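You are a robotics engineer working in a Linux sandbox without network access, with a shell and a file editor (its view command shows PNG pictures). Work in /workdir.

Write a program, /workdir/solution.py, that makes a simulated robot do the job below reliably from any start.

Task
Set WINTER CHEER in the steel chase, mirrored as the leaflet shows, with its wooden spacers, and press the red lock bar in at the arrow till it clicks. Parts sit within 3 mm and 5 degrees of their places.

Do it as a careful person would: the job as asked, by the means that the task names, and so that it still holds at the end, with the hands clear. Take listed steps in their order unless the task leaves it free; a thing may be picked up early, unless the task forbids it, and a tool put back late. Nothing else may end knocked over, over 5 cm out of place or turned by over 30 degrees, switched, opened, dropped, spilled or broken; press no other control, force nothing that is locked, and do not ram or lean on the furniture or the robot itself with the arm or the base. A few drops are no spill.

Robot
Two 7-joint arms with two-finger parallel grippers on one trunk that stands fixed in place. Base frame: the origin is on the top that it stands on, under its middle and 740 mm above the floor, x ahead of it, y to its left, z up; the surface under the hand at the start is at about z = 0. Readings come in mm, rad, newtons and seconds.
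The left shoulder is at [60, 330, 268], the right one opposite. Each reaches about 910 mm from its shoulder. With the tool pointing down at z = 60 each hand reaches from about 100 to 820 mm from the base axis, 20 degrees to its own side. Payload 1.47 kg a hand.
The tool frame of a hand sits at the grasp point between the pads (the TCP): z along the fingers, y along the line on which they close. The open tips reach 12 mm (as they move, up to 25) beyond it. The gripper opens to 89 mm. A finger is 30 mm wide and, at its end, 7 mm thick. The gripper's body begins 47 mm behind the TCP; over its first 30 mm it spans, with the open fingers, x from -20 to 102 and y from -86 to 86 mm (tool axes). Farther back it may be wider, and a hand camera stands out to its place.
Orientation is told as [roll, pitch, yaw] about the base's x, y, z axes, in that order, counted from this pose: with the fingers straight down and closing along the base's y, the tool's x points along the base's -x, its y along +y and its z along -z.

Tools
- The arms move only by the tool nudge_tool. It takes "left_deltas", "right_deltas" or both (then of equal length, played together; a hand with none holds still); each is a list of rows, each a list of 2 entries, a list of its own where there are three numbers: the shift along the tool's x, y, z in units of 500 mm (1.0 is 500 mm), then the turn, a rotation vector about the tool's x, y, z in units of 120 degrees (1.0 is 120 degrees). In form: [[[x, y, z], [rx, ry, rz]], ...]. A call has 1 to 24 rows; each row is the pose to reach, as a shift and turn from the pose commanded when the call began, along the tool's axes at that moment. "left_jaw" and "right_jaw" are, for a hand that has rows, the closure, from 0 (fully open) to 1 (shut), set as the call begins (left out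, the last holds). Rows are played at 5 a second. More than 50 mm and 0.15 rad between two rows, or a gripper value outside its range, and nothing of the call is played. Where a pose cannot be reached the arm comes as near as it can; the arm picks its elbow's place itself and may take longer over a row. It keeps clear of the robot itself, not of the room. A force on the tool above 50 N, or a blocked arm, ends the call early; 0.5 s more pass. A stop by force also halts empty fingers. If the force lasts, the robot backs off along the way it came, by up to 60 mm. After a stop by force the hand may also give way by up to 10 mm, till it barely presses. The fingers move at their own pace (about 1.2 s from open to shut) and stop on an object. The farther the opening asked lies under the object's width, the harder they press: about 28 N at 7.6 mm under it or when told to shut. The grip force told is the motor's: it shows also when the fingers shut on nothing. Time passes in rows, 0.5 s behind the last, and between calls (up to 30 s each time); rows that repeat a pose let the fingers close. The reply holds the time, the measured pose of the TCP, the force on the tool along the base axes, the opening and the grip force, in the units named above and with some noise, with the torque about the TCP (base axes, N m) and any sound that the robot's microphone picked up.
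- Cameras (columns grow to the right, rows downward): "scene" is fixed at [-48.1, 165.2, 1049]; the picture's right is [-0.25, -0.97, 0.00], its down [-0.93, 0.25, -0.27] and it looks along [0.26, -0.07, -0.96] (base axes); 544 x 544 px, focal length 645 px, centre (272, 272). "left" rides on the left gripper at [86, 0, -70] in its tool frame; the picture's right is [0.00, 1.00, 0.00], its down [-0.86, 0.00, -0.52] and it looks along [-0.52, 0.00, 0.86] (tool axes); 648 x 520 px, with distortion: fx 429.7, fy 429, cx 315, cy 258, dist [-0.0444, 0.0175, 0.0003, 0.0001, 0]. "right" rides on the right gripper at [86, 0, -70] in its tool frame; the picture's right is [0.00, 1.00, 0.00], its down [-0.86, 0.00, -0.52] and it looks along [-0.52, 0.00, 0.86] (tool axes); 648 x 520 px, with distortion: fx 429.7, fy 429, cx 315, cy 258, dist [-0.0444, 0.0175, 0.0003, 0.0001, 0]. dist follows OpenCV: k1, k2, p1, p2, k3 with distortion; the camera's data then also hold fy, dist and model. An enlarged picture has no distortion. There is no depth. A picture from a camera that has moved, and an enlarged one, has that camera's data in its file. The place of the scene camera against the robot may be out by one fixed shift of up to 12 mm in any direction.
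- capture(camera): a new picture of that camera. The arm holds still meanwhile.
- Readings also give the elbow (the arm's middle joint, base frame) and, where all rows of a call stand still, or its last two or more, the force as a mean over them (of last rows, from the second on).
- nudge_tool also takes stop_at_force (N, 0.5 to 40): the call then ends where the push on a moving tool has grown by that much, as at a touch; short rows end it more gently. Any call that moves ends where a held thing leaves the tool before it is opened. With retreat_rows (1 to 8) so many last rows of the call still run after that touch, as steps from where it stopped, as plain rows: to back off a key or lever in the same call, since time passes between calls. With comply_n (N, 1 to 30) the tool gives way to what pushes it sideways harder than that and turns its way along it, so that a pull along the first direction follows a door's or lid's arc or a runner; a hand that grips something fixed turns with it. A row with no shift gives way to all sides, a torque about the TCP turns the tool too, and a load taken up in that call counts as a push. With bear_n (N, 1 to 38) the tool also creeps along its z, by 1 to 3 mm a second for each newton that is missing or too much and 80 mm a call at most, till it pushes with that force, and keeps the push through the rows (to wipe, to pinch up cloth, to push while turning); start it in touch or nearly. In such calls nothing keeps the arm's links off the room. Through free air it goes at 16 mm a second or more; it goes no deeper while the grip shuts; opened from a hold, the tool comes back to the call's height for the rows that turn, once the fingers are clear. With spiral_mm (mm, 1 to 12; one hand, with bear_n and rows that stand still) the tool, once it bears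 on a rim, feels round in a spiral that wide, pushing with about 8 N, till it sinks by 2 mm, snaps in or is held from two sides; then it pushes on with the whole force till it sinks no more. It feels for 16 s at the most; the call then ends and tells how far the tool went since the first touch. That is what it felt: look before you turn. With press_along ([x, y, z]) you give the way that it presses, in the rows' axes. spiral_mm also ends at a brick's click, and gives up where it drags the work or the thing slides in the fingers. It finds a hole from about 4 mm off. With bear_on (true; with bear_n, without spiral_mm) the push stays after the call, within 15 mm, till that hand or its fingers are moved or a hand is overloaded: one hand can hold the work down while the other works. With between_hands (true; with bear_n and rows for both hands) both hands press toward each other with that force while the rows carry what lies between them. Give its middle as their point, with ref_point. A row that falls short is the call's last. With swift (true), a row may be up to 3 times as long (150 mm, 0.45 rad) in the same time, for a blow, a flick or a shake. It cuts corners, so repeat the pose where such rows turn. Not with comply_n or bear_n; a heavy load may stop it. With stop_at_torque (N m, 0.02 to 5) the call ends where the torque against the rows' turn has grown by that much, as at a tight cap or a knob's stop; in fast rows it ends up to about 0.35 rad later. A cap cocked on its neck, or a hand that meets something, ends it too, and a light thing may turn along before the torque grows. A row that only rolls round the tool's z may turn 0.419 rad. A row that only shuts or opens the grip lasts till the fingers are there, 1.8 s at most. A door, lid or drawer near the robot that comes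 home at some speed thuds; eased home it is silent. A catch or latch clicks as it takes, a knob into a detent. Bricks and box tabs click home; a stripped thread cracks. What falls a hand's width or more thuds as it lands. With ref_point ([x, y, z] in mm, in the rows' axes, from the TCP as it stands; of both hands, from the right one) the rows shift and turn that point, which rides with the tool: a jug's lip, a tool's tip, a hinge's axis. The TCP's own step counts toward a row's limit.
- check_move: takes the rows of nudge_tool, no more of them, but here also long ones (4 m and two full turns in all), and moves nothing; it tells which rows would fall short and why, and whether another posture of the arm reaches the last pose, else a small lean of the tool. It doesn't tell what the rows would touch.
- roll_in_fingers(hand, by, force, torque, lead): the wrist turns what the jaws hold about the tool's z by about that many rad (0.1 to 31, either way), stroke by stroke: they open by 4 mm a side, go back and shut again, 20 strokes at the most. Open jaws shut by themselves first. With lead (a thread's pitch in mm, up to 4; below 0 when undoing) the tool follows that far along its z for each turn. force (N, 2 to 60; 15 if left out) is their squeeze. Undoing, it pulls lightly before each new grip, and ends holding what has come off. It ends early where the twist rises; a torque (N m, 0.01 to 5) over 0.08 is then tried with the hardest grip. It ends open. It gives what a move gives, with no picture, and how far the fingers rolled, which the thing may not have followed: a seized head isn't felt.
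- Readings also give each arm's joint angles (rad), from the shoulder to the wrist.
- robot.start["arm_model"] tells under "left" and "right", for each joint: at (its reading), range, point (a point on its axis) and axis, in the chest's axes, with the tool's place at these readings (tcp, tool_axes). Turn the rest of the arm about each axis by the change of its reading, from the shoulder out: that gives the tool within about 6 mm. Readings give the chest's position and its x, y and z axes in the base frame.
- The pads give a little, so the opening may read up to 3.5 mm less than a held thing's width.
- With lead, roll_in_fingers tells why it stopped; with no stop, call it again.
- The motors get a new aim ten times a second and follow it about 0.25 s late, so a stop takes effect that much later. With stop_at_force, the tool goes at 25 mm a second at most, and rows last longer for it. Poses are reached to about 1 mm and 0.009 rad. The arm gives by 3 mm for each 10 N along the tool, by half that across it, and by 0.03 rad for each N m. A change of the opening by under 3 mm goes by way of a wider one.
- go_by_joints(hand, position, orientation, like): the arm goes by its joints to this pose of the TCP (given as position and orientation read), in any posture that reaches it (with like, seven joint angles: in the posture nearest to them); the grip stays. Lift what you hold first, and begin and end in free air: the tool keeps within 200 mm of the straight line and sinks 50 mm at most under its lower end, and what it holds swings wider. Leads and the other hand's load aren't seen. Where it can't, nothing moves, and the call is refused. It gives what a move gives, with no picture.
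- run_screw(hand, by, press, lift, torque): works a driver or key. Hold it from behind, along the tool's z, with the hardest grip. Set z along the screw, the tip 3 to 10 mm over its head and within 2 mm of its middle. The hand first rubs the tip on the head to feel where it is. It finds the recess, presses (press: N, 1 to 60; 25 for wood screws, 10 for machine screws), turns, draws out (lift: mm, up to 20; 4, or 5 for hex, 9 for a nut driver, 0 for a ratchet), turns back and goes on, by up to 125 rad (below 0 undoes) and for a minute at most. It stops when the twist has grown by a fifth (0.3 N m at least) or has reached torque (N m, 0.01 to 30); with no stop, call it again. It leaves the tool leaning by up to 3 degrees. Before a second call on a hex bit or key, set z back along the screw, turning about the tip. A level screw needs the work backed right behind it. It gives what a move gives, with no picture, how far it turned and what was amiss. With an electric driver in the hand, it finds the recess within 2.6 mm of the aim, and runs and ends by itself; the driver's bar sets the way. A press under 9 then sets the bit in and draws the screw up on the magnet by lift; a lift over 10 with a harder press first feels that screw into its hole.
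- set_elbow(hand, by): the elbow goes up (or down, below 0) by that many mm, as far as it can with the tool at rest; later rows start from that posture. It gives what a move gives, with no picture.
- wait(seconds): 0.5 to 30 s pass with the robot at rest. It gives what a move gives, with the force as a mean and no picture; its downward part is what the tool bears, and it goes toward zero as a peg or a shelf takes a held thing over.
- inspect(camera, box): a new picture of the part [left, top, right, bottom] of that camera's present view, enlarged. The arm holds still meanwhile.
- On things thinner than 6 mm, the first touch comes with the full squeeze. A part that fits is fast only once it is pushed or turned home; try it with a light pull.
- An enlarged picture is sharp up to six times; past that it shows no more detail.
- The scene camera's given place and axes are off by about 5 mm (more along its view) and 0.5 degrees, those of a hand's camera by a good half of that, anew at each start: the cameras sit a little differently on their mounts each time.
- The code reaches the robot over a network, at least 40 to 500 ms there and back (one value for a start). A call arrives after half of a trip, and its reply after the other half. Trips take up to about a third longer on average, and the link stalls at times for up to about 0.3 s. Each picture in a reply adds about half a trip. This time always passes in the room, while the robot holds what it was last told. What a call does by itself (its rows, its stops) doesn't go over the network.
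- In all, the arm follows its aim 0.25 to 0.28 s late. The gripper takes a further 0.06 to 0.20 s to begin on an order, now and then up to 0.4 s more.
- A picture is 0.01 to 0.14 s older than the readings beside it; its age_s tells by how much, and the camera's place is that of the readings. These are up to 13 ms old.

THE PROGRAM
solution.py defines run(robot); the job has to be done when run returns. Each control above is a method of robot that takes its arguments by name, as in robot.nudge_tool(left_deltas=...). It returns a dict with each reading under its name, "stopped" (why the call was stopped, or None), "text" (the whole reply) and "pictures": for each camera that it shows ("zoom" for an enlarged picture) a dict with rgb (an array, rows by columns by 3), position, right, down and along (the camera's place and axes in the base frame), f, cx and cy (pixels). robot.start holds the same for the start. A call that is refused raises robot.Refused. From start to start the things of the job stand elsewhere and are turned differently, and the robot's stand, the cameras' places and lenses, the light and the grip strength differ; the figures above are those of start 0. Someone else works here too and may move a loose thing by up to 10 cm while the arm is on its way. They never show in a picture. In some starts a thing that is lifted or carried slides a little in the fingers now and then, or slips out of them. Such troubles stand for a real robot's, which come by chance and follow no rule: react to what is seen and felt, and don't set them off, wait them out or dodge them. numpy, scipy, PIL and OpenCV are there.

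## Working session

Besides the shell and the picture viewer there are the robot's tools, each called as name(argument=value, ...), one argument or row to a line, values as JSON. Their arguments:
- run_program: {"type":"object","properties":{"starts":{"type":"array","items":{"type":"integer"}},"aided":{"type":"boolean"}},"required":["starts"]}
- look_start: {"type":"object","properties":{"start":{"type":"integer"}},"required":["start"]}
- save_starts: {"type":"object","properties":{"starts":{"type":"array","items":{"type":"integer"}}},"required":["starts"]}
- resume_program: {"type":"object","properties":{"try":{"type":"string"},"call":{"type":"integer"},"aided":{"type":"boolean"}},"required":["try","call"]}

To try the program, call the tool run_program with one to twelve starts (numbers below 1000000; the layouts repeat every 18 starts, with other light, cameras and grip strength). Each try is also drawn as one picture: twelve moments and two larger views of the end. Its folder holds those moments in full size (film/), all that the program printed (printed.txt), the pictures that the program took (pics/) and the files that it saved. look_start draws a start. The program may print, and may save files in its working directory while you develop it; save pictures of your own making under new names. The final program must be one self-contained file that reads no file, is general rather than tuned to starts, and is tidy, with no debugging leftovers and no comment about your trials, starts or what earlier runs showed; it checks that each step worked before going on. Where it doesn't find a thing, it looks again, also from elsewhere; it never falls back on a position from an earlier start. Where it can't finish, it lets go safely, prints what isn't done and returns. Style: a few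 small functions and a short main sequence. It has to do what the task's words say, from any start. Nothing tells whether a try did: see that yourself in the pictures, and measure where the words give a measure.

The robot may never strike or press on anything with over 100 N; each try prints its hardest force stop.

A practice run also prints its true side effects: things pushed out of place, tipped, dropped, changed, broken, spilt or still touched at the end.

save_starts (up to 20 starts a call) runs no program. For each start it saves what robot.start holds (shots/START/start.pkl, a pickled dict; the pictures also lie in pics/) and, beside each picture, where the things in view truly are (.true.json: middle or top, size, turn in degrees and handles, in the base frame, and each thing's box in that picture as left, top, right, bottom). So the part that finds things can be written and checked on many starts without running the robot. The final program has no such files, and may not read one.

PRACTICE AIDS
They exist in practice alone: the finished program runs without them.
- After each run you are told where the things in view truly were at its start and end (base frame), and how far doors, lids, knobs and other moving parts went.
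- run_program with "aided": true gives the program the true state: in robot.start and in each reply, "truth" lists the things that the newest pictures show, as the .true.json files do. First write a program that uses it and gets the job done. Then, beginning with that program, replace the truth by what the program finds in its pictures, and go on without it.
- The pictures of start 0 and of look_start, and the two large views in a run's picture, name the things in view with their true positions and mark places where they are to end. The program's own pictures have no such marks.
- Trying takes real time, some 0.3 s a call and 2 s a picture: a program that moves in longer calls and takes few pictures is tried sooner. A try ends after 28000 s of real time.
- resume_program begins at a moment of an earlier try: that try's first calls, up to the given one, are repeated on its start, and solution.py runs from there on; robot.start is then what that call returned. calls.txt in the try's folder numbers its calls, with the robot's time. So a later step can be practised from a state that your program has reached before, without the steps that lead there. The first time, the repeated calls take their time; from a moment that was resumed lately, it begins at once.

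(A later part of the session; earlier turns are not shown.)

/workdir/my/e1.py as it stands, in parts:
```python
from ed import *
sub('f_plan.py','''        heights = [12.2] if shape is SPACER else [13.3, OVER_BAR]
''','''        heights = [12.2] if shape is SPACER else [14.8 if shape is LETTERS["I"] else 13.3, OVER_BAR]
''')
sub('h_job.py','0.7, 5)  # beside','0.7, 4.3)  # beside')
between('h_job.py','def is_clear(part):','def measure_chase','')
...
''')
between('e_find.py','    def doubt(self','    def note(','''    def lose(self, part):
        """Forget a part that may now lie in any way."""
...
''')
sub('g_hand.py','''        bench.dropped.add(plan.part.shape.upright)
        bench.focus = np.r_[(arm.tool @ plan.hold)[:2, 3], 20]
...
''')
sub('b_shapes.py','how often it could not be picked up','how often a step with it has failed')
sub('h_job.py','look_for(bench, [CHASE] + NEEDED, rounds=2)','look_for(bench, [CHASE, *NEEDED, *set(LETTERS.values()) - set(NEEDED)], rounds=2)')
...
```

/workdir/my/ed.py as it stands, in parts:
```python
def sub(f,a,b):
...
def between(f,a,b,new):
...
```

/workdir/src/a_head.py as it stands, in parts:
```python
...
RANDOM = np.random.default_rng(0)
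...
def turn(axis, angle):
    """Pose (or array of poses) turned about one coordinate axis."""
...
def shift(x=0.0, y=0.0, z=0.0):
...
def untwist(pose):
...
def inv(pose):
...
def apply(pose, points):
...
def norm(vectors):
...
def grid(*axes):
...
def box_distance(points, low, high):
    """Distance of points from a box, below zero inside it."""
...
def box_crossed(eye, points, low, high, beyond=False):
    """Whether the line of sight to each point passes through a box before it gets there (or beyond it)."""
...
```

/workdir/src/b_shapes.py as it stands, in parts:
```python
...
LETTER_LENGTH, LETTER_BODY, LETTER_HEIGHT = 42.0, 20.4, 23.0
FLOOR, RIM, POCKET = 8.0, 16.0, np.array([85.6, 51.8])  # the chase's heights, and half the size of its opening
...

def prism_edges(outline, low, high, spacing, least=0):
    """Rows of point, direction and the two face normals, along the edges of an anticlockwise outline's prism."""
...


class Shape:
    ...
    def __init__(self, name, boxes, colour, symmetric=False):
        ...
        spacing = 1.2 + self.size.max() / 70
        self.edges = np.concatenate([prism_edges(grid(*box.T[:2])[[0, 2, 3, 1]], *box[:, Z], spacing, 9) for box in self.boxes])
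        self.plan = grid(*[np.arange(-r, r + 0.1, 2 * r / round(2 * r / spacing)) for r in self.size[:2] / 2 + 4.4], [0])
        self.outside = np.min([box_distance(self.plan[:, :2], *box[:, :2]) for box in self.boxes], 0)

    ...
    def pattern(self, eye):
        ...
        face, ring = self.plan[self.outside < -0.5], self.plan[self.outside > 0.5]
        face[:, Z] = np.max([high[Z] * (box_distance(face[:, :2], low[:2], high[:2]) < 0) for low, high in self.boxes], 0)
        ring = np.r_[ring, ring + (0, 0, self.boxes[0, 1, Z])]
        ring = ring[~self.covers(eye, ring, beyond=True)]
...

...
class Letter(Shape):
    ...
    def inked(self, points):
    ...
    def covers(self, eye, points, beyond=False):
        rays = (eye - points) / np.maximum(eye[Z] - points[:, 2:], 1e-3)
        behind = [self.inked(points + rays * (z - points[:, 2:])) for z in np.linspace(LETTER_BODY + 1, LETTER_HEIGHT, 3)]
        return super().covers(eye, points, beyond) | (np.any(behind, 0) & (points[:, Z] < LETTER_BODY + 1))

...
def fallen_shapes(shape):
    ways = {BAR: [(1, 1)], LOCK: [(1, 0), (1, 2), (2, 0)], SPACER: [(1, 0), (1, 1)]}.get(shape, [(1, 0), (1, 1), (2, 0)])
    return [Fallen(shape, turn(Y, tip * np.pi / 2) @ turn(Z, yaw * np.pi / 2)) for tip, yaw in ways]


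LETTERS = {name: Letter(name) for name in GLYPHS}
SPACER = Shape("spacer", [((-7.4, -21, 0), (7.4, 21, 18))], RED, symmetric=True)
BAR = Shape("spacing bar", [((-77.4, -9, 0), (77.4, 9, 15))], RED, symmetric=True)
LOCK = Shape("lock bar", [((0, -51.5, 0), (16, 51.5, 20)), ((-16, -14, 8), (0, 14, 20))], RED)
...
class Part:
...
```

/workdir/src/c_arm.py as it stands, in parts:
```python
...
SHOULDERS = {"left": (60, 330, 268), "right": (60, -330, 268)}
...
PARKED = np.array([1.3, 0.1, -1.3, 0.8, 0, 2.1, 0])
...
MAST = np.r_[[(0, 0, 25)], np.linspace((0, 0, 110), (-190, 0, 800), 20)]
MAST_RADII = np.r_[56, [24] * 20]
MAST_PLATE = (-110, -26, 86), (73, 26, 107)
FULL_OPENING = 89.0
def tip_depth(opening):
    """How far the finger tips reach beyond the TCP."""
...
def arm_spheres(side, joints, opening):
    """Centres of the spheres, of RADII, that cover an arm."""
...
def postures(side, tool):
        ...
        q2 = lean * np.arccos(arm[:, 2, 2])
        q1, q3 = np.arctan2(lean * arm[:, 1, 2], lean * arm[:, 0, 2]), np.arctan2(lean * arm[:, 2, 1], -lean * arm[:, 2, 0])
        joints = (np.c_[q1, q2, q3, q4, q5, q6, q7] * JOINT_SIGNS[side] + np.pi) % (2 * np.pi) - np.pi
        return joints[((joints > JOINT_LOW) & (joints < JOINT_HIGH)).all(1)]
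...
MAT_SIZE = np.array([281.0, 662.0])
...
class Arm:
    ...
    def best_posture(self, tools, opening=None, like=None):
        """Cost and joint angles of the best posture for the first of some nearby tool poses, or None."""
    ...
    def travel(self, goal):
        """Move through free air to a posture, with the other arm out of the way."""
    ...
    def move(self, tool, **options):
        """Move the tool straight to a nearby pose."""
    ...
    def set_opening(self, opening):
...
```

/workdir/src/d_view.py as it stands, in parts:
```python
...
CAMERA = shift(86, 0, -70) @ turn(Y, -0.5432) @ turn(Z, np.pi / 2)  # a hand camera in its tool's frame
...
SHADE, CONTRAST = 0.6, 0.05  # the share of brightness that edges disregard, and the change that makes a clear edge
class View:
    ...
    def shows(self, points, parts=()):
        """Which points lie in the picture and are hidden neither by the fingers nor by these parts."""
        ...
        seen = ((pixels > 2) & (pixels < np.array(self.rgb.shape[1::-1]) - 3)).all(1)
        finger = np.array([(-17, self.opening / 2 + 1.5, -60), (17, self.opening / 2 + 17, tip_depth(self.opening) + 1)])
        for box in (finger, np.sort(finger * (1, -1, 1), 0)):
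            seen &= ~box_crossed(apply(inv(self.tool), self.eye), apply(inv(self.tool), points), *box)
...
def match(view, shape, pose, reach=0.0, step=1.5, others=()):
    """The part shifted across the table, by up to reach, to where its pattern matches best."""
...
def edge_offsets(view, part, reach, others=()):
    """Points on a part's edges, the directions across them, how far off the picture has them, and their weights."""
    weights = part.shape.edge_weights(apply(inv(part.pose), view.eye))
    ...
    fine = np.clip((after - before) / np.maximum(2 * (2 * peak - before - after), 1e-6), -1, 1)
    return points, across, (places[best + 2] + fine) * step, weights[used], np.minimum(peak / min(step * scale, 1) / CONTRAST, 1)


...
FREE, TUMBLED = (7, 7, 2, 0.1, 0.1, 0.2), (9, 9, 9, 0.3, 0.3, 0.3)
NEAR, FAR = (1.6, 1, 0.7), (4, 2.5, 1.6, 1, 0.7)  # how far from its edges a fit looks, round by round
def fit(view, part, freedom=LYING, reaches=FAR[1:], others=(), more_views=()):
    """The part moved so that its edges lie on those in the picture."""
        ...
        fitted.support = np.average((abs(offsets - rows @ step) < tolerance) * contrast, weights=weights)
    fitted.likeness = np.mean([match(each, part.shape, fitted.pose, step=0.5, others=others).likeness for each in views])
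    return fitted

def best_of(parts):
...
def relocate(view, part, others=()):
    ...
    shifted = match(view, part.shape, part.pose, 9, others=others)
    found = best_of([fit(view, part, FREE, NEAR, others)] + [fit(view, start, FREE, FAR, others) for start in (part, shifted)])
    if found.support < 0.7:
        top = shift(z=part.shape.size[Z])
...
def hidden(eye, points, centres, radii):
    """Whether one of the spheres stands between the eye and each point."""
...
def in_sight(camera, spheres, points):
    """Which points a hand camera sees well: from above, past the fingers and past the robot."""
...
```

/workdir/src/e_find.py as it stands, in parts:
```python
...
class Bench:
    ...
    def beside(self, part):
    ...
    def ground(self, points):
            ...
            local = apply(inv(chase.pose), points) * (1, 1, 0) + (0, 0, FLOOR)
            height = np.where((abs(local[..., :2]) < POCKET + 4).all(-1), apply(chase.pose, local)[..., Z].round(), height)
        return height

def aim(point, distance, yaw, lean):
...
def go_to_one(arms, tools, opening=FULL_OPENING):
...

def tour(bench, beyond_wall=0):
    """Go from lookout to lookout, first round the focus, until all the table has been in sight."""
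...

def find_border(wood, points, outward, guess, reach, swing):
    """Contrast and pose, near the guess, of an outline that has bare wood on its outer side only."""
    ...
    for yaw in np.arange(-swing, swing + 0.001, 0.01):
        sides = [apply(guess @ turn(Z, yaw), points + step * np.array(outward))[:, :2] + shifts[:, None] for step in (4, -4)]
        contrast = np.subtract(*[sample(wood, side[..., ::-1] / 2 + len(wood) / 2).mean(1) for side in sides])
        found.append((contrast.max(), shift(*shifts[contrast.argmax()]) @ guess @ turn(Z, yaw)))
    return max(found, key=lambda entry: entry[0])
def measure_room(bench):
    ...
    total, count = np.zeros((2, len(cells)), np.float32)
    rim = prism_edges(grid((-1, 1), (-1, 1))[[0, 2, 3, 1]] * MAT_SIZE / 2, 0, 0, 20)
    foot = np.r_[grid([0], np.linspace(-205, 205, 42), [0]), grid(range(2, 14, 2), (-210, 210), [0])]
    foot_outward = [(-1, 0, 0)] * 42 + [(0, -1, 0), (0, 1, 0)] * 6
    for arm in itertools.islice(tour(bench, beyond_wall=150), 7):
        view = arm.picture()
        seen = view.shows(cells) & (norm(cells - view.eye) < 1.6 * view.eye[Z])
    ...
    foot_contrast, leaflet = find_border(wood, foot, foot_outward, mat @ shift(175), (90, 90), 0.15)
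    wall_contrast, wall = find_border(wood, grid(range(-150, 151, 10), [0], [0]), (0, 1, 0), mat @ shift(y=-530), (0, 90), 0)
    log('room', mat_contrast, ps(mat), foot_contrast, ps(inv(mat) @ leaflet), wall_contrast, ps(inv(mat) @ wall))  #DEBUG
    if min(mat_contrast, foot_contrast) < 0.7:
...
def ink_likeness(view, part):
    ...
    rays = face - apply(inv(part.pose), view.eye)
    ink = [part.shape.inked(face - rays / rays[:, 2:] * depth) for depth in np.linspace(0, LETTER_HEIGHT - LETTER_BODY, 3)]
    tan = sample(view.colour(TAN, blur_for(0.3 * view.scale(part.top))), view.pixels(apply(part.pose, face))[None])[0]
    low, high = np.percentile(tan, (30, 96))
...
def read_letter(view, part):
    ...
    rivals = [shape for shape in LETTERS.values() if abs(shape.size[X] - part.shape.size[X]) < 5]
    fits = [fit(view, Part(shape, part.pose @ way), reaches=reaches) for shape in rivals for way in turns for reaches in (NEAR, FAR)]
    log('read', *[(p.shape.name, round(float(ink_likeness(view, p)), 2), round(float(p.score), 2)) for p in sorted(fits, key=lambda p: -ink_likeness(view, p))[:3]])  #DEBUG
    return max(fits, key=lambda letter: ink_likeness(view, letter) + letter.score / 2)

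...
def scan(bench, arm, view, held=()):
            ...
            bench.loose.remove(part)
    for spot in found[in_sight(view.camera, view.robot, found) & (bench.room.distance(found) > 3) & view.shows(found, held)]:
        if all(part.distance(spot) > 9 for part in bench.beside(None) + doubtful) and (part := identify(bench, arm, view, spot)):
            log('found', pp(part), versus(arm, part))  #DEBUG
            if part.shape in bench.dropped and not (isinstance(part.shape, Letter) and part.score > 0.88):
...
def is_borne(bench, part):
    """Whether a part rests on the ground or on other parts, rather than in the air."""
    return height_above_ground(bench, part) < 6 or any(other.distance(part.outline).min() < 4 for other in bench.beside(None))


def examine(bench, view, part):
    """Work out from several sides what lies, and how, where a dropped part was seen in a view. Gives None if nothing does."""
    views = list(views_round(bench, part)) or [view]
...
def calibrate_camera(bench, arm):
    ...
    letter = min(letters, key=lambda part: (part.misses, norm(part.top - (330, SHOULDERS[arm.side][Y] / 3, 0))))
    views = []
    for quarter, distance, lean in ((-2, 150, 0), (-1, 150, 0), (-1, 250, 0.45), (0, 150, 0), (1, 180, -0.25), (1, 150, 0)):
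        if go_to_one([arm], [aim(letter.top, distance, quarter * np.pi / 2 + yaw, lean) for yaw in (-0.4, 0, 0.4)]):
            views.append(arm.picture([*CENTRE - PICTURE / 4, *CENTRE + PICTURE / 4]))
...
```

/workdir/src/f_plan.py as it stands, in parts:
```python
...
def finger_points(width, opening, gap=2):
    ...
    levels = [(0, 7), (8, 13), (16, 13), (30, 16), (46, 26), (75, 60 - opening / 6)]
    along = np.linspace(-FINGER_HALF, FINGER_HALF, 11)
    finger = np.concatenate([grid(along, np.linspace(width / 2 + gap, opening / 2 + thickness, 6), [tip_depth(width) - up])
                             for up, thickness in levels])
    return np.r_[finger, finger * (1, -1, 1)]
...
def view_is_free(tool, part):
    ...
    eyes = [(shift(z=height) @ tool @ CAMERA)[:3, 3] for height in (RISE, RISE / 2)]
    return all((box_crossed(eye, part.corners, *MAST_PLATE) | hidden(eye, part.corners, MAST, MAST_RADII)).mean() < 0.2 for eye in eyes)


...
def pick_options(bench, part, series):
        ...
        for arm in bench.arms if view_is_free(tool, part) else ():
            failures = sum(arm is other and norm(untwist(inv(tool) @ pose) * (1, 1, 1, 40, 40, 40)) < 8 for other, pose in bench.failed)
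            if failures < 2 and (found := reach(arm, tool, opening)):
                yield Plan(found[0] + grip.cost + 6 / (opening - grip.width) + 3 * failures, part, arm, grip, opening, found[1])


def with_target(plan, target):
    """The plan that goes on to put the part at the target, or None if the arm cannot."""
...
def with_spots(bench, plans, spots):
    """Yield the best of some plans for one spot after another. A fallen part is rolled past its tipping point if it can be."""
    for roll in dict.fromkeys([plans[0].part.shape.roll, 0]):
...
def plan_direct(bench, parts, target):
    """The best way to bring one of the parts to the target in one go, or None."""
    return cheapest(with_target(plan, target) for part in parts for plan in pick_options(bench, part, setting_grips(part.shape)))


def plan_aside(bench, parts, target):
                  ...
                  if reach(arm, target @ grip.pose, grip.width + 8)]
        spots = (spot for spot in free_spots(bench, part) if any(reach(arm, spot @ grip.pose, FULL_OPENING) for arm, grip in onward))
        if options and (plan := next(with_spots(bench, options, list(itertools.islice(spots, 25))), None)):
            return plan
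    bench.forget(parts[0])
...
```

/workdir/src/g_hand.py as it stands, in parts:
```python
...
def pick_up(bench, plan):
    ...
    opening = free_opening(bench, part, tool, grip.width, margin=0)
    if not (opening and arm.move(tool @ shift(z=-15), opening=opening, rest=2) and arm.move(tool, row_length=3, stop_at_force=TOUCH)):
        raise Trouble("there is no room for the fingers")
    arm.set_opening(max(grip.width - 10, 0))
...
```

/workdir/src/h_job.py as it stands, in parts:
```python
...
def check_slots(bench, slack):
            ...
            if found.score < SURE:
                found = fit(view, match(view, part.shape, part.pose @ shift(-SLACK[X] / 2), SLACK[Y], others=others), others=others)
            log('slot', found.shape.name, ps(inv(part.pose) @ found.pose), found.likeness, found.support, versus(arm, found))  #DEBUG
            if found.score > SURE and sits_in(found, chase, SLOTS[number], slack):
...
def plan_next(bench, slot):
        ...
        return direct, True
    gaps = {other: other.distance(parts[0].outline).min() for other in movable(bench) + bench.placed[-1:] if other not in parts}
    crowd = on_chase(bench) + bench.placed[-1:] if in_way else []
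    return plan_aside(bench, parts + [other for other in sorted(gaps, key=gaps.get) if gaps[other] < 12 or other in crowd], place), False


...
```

```bash
cd /workdir; cp -r src src_v2; cd my; python3 - <<'E'
from ed import *
B='b_shapes.py'
sub(B,'''        self.edges = np.concatenate([prism_edges(grid(*box.T[:2])[[0, 2, 3, 1]], *box[:, Z], spacing, 9) for box in self.boxes])
        self.plan = grid(*[np.arange(-r, r + 0.1, 2 * r / round(2 * r / spacing)) for r in self.size[:2] / 2 + 4.4], [0])
''','''        self.edges = np.concatenate([prism_edges(rectangle(*box), *box[:, Z], spacing, 9) for box in self.boxes])
        self.plan = grid(*[np.linspace(-r, r, round(2 * r / spacing) + 1) for r in self.size[:2] / 2 + 4.4], [0])
''')
sub(B,'''def prism_edges(''','''def rectangle(low, high):
    return grid((low[X], high[X]), (low[Y], high[Y]))[[0, 2, 3, 1]]


def prism_edges(''')
sub('e_find.py','grid((-1, 1), (-1, 1))[[0, 2, 3, 1]] * MAT_SIZE / 2','rectangle(-MAT_SIZE / 2, MAT_SIZE / 2)')
sub(B,'''        face[:, Z] = np.max([high[Z] * (box_distance(face[:, :2], low[:2], high[:2]) < 0) for low, high in self.boxes], 0)
''','''        tops = [high[Z] * (box_distance(face[:, :2], low[:2], high[:2]) < 0) for low, high in self.boxes]
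        face[:, Z] = np.max(tops, 0)
''')
sub(B,'''        behind = [self.inked(points + rays * (z - points[:, 2:])) for z in np.linspace(LETTER_BODY + 1, LETTER_HEIGHT, 3)]
''','''        heights = np.linspace(LETTER_BODY + 1, LETTER_HEIGHT, 3)
        behind = [self.inked(points + rays * (z - points[:, 2:])) for z in heights]
''')
sub(B,'''    ways = {BAR: [(1, 1)], LOCK: [(1, 0), (1, 2), (2, 0)], SPACER: [(1, 0), (1, 1)]}.get(shape, [(1, 0), (1, 1), (2, 0)])
''','''    quarter_turns = {BAR: [(1, 1)], LOCK: [(1, 0), (1, 2), (2, 0)], SPACER: [(1, 0), (1, 1)]}
    ways = quarter_turns.get(shape, [(1, 0), (1, 1), (2, 0)])
''')
sub('c_arm.py','''        q1, q3 = np.arctan2(lean * arm[:, 1, 2], lean * arm[:, 0, 2]), np.arctan2(lean * arm[:, 2, 1], -lean * arm[:, 2, 0])
''','''        q1 = np.arctan2(lean * arm[:, 1, 2], lean * arm[:, 0, 2])
        q3 = np.arctan2(lean * arm[:, 2, 1], -lean * arm[:, 2, 0])
''')
D='d_view.py'
sub(D,'''        finger = np.array([(-17, self.opening / 2 + 1.5, -60), (17, self.opening / 2 + 17, tip_depth(self.opening) + 1)])
''','''        half = self.opening / 2
        finger = np.array([(-17, half + 1.5, -60), (17, half + 17, tip_depth(self.opening) + 1)])
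''')
sub(D,'''    return points, across, (places[best + 2] + fine) * step, weights[used], np.minimum(peak / min(step * scale, 1) / CONTRAST, 1)
''','''    contrast = np.minimum(peak / min(step * scale, 1) / CONTRAST, 1)
    return points, across, (places[best + 2] + fine) * step, weights[used], contrast
''')
sub(D,'''    """Points on a part's edges, the directions across them, how far off the picture has them, and their weights."""''',
'''    """Points on a part's edges, with the direction across, the offset in the picture, the weight and the contrast."""''')
sub(D,'''    fitted.likeness = np.mean([match(each, part.shape, fitted.pose, step=0.5, others=others).likeness for each in views])
''','''    matches = [match(each, part.shape, fitted.pose, step=0.5, others=others) for each in views]
    fitted.likeness = np.mean([each.likeness for each in matches])
''')
sub(D,'''    found = best_of([fit(view, part, FREE, NEAR, others)] + [fit(view, start, FREE, FAR, others) for start in (part, shifted)])
''','''    guesses = (part, NEAR), (part, FAR), (shifted, FAR)
    found = best_of(fit(view, guess, FREE, reaches, others) for guess, reaches in guesses)
''')
E='e_find.py'
sub(E,'''            height = np.where((abs(local[..., :2]) < POCKET + 4).all(-1), apply(chase.pose, local)[..., Z].round(), height)
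''','''            inside = (abs(local[..., :2]) < POCKET + 4).all(-1)
            height = np.where(inside, apply(chase.pose, local)[..., Z].round(), height)
''')
between(E,'def tour(bench','def find_border(','''def plan_lookouts(bench, cells):
    """Arms and postures high above the table, each with how well it sees these cells."""
    offset = RANDOM.uniform(-25, 25, 3)
    for arm, x, y, yaw in itertools.product(bench.arms, (130, 270, 410), (-150, 0, 160, 320), range(4)):
        y = SHOULDERS[arm.side][Y] - y * np.sign(SHOULDERS[arm.side][Y])
        tool = aim(offset + (x, y, 400), 0, yaw * np.pi / 2, 0.35)
        if found := arm.best_posture([tool], FULL_OPENING):
            cost, joints = found
            own, other = arm_spheres(arm.side, joints, FULL_OPENING), arm_spheres(arm.other.side, PARKED, FULL_OPENING)
            yield arm, joints, in_sight(tool @ CAMERA, np.r_[own, other], cells) / (1 + cost / 10)


def tour(bench, beyond_wall=0):
    """Go from lookout to lookout, first round the focus, until all the table has been in sight."""
    for yaw in (0, 2, -2) if bench.focus is not None else ():
        tools = [aim(bench.focus, distance, yaw + swing, 0.3) @ shift(x=-35)
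                 for distance in (250, 320) for swing in (-0.7, 0, 0.7)]
        if arm := go_to_one(bench.arms, tools):
            yield arm
    cells = grid(np.arange(0, 620, 25), np.arange(bench.room.wall[Y, 3] - beyond_wall, 470, 25), [20])
    lookouts, unseen, last = list(plan_lookouts(bench, cells)), np.ones(len(cells)), None
    while lookouts:
        gains = [sight @ unseen * (1.4 if arm is last else 1) for arm, _, sight in lookouts]
        if max(gains) < 1:
            return
        last, joints, sight = lookouts.pop(np.argmax(gains))
        try:
            last.travel(joints)
        except Trouble:
            continue
        unseen[sight > 0] = 0
        last.set_opening(FULL_OPENING)
        yield last


''')
sub(E,'''        sides = [apply(guess @ turn(Z, yaw), points + step * np.array(outward))[:, :2] + shifts[:, None] for step in (4, -4)]
''','''        pose = guess @ turn(Z, yaw)
        sides = [apply(pose, points + step * np.array(outward))[:, :2] + shifts[:, None] for step in (4, -4)]
''')
sub(E,'shift(*shifts[contrast.argmax()]) @ guess @ turn(Z, yaw)))','shift(*shifts[contrast.argmax()]) @ pose))')
sub(E,'''    wall_contrast, wall = find_border(wood, grid(range(-150, 151, 10), [0], [0]), (0, 1, 0), mat @ shift(y=-530), (0, 90), 0)
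''','''    wall_contrast, wall = find_border(wood, wall_foot, (0, 1, 0), mat @ shift(y=-530), (0, 90), 0)
''')
sub(E,'''[(0, -1, 0), (0, 1, 0)] * 6
''','''[(0, -1, 0), (0, 1, 0)] * 6
    wall_foot = grid(range(-150, 151, 10), [0], [0])
''')
sub(E,'''    ink = [part.shape.inked(face - rays / rays[:, 2:] * depth) for depth in np.linspace(0, LETTER_HEIGHT - LETTER_BODY, 3)]
''','''    depths = np.linspace(0, LETTER_HEIGHT - LETTER_BODY, 3)
    ink = [part.shape.inked(face - rays / rays[:, 2:] * depth) for depth in depths]
''')
sub(E,'''    fits = [fit(view, Part(shape, part.pose @ way), reaches=reaches) for shape in rivals for way in turns for reaches in (NEAR, FAR)]
''','''    fits = [fit(view, Part(shape, part.pose @ way), reaches=reaches)
            for shape in rivals for way in turns for reaches in (NEAR, FAR)]
''')
sub(E,'''    for spot in found[in_sight(view.camera, view.robot, found) & (bench.room.distance(found) > 3) & view.shows(found, held)]:
        if all(part.distance(spot) > 9 for part in bench.beside(None) + doubtful) and (part := identify(bench, arm, view, spot)):
''','''    clear = in_sight(view.camera, view.robot, found) & view.shows(found, held)
    for spot in found[clear & (bench.room.distance(found) > 3)]:
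        new = all(part.distance(spot) > 9 for part in bench.beside(None) + doubtful)
        if new and (part := identify(bench, arm, view, spot)):
''')
sub(E,'''    return height_above_ground(bench, part) < 6 or any(other.distance(part.outline).min() < 4 for other in bench.beside(None))
''','''    propped = any(other.distance(part.outline).min() < 4 for other in bench.beside(None))
    return propped or height_above_ground(bench, part) < 6
''')
sub(E,'''    """Work out from several sides what lies, and how, where a dropped part was seen in a view. Gives None if nothing does."""''',
'''    """Work out from several sides what lies, and how, where a view showed a dropped part; None if nothing does."""''')
sub(E,'''    views = []
    for quarter, distance, lean in ((-2, 150, 0), (-1, 150, 0), (-1, 250, 0.45), (0, 150, 0), (1, 180, -0.25), (1, 150, 0)):
''','''    stands = (-2, 150, 0), (-1, 150, 0), (-1, 250, 0.45), (0, 150, 0), (1, 180, -0.25), (1, 150, 0)
    views = []
    for quarter, distance, lean in stands:
''')
F='f_plan.py'
sub(F,'''    along = np.linspace(-FINGER_HALF, FINGER_HALF, 11)
    finger = np.concatenate([grid(along, np.linspace(width / 2 + gap, opening / 2 + thickness, 6), [tip_depth(width) - up])
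''','''    along, tip = np.linspace(-FINGER_HALF, FINGER_HALF, 11), tip_depth(width)
    finger = np.concatenate([grid(along, np.linspace(width / 2 + gap, opening / 2 + thickness, 6), [tip - up])
''')
sub(F,'''    return all((box_crossed(eye, part.corners, *MAST_PLATE) | hidden(eye, part.corners, MAST, MAST_RADII)).mean() < 0.2 for eye in eyes)
''','''    blocked = [box_crossed(eye, part.corners, *MAST_PLATE) | hidden(eye, part.corners, MAST, MAST_RADII)
               for eye in eyes]
    return np.mean(blocked, 1).max() < 0.2
''')
sub(F,'''            failures = sum(arm is other and norm(untwist(inv(tool) @ pose) * (1, 1, 1, 40, 40, 40)) < 8 for other, pose in bench.failed)
            if failures < 2 and (found := reach(arm, tool, opening)):
                yield Plan(found[0] + grip.cost + 6 / (opening - grip.width) + 3 * failures, part, arm, grip, opening, found[1])
''','''            failures = sum(arm is other and norm(untwist(inv(tool) @ pose) * (1, 1, 1, 40, 40, 40)) < 8
                           for other, pose in bench.failed)
            if failures < 2 and (found := reach(arm, tool, opening)):
                cost = found[0] + grip.cost + 6 / (opening - grip.width) + 3 * failures
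                yield Plan(cost, part, arm, grip, opening, found[1])
''')
sub(F,'''    """Yield the best of some plans for one spot after another. A fallen part is rolled past its tipping point if it can be."""''',
'''    """Yield the best of some plans for one spot after another, rolling a fallen part over where that can be done."""''')
sub(F,'''    return cheapest(with_target(plan, target) for part in parts for plan in pick_options(bench, part, setting_grips(part.shape)))
''','''    return cheapest(with_target(plan, target) for part in parts
                    for plan in pick_options(bench, part, setting_grips(part.shape)))
''')
sub(F,'''        spots = (spot for spot in free_spots(bench, part) if any(reach(arm, spot @ grip.pose, FULL_OPENING) for arm, grip in onward))
''','''        spots = (spot for spot in free_spots(bench, part)
                 if any(reach(arm, spot @ grip.pose, FULL_OPENING) for arm, grip in onward))
''')
sub('g_hand.py','''    if not (opening and arm.move(tool @ shift(z=-15), opening=opening, rest=2) and arm.move(tool, row_length=3, stop_at_force=TOUCH)):
''','''    above = opening and arm.move(tool @ shift(z=-15), opening=opening, rest=2)
    if not (above and arm.move(tool, row_length=3, stop_at_force=TOUCH)):
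''')
H='h_job.py'
sub(H,'''                found = fit(view, match(view, part.shape, part.pose @ shift(-SLACK[X] / 2), SLACK[Y], others=others), others=others)
''','''                shifted = match(view, part.shape, part.pose @ shift(-SLACK[X] / 2), SLACK[Y], others=others)
                found = fit(view, shifted, others=others)
''')
sub(H,'''    gaps = {other: other.distance(parts[0].outline).min() for other in movable(bench) + bench.placed[-1:] if other not in parts}
    crowd = on_chase(bench) + bench.placed[-1:] if in_way else []
    return plan_aside(bench, parts + [other for other in sorted(gaps, key=gaps.get) if gaps[other] < 12 or other in crowd], place), False
''','''    others = [other for other in movable(bench) + bench.placed[-1:] if other not in parts]
    gaps = {other: other.distance(parts[0].outline).min() for other in others}
    crowd = on_chase(bench) + bench.placed[-1:] if in_way else []
    neighbours = [other for other in sorted(gaps, key=gaps.get) if gaps[other] < 12 or other in crowd]
    return plan_aside(bench, parts + neighbours, place), False
''')
E
awk 'length>120 && !/#DEBUG$/ {print FILENAME": "FNR": "$0}' ../src/[a-w]_*.py
cat ../src_v2/[a-w]_*.py | grep -v '#DEBUG$' > /tmp/oldsol.py; ../src/mk.sh; cd ..; python3 - <<'E'
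import sys; sys.path.insert(0,'/tmp')
import oldsol as A, solution as B, numpy as np
def al(M): 
    s=[*M.LETTERS.values(),M.SPACER,M.BAR,M.LOCK]
    return s+[M.CHASE]+[f for x in s for f in M.fallen_shapes(x)]
print(max(max(abs(a.plan-b.plan).max(),abs(a.edges-b.edges).max()) for a,b in zip(al(A),al(B))))
E
```

```text
2.8421709430404007e-13
```

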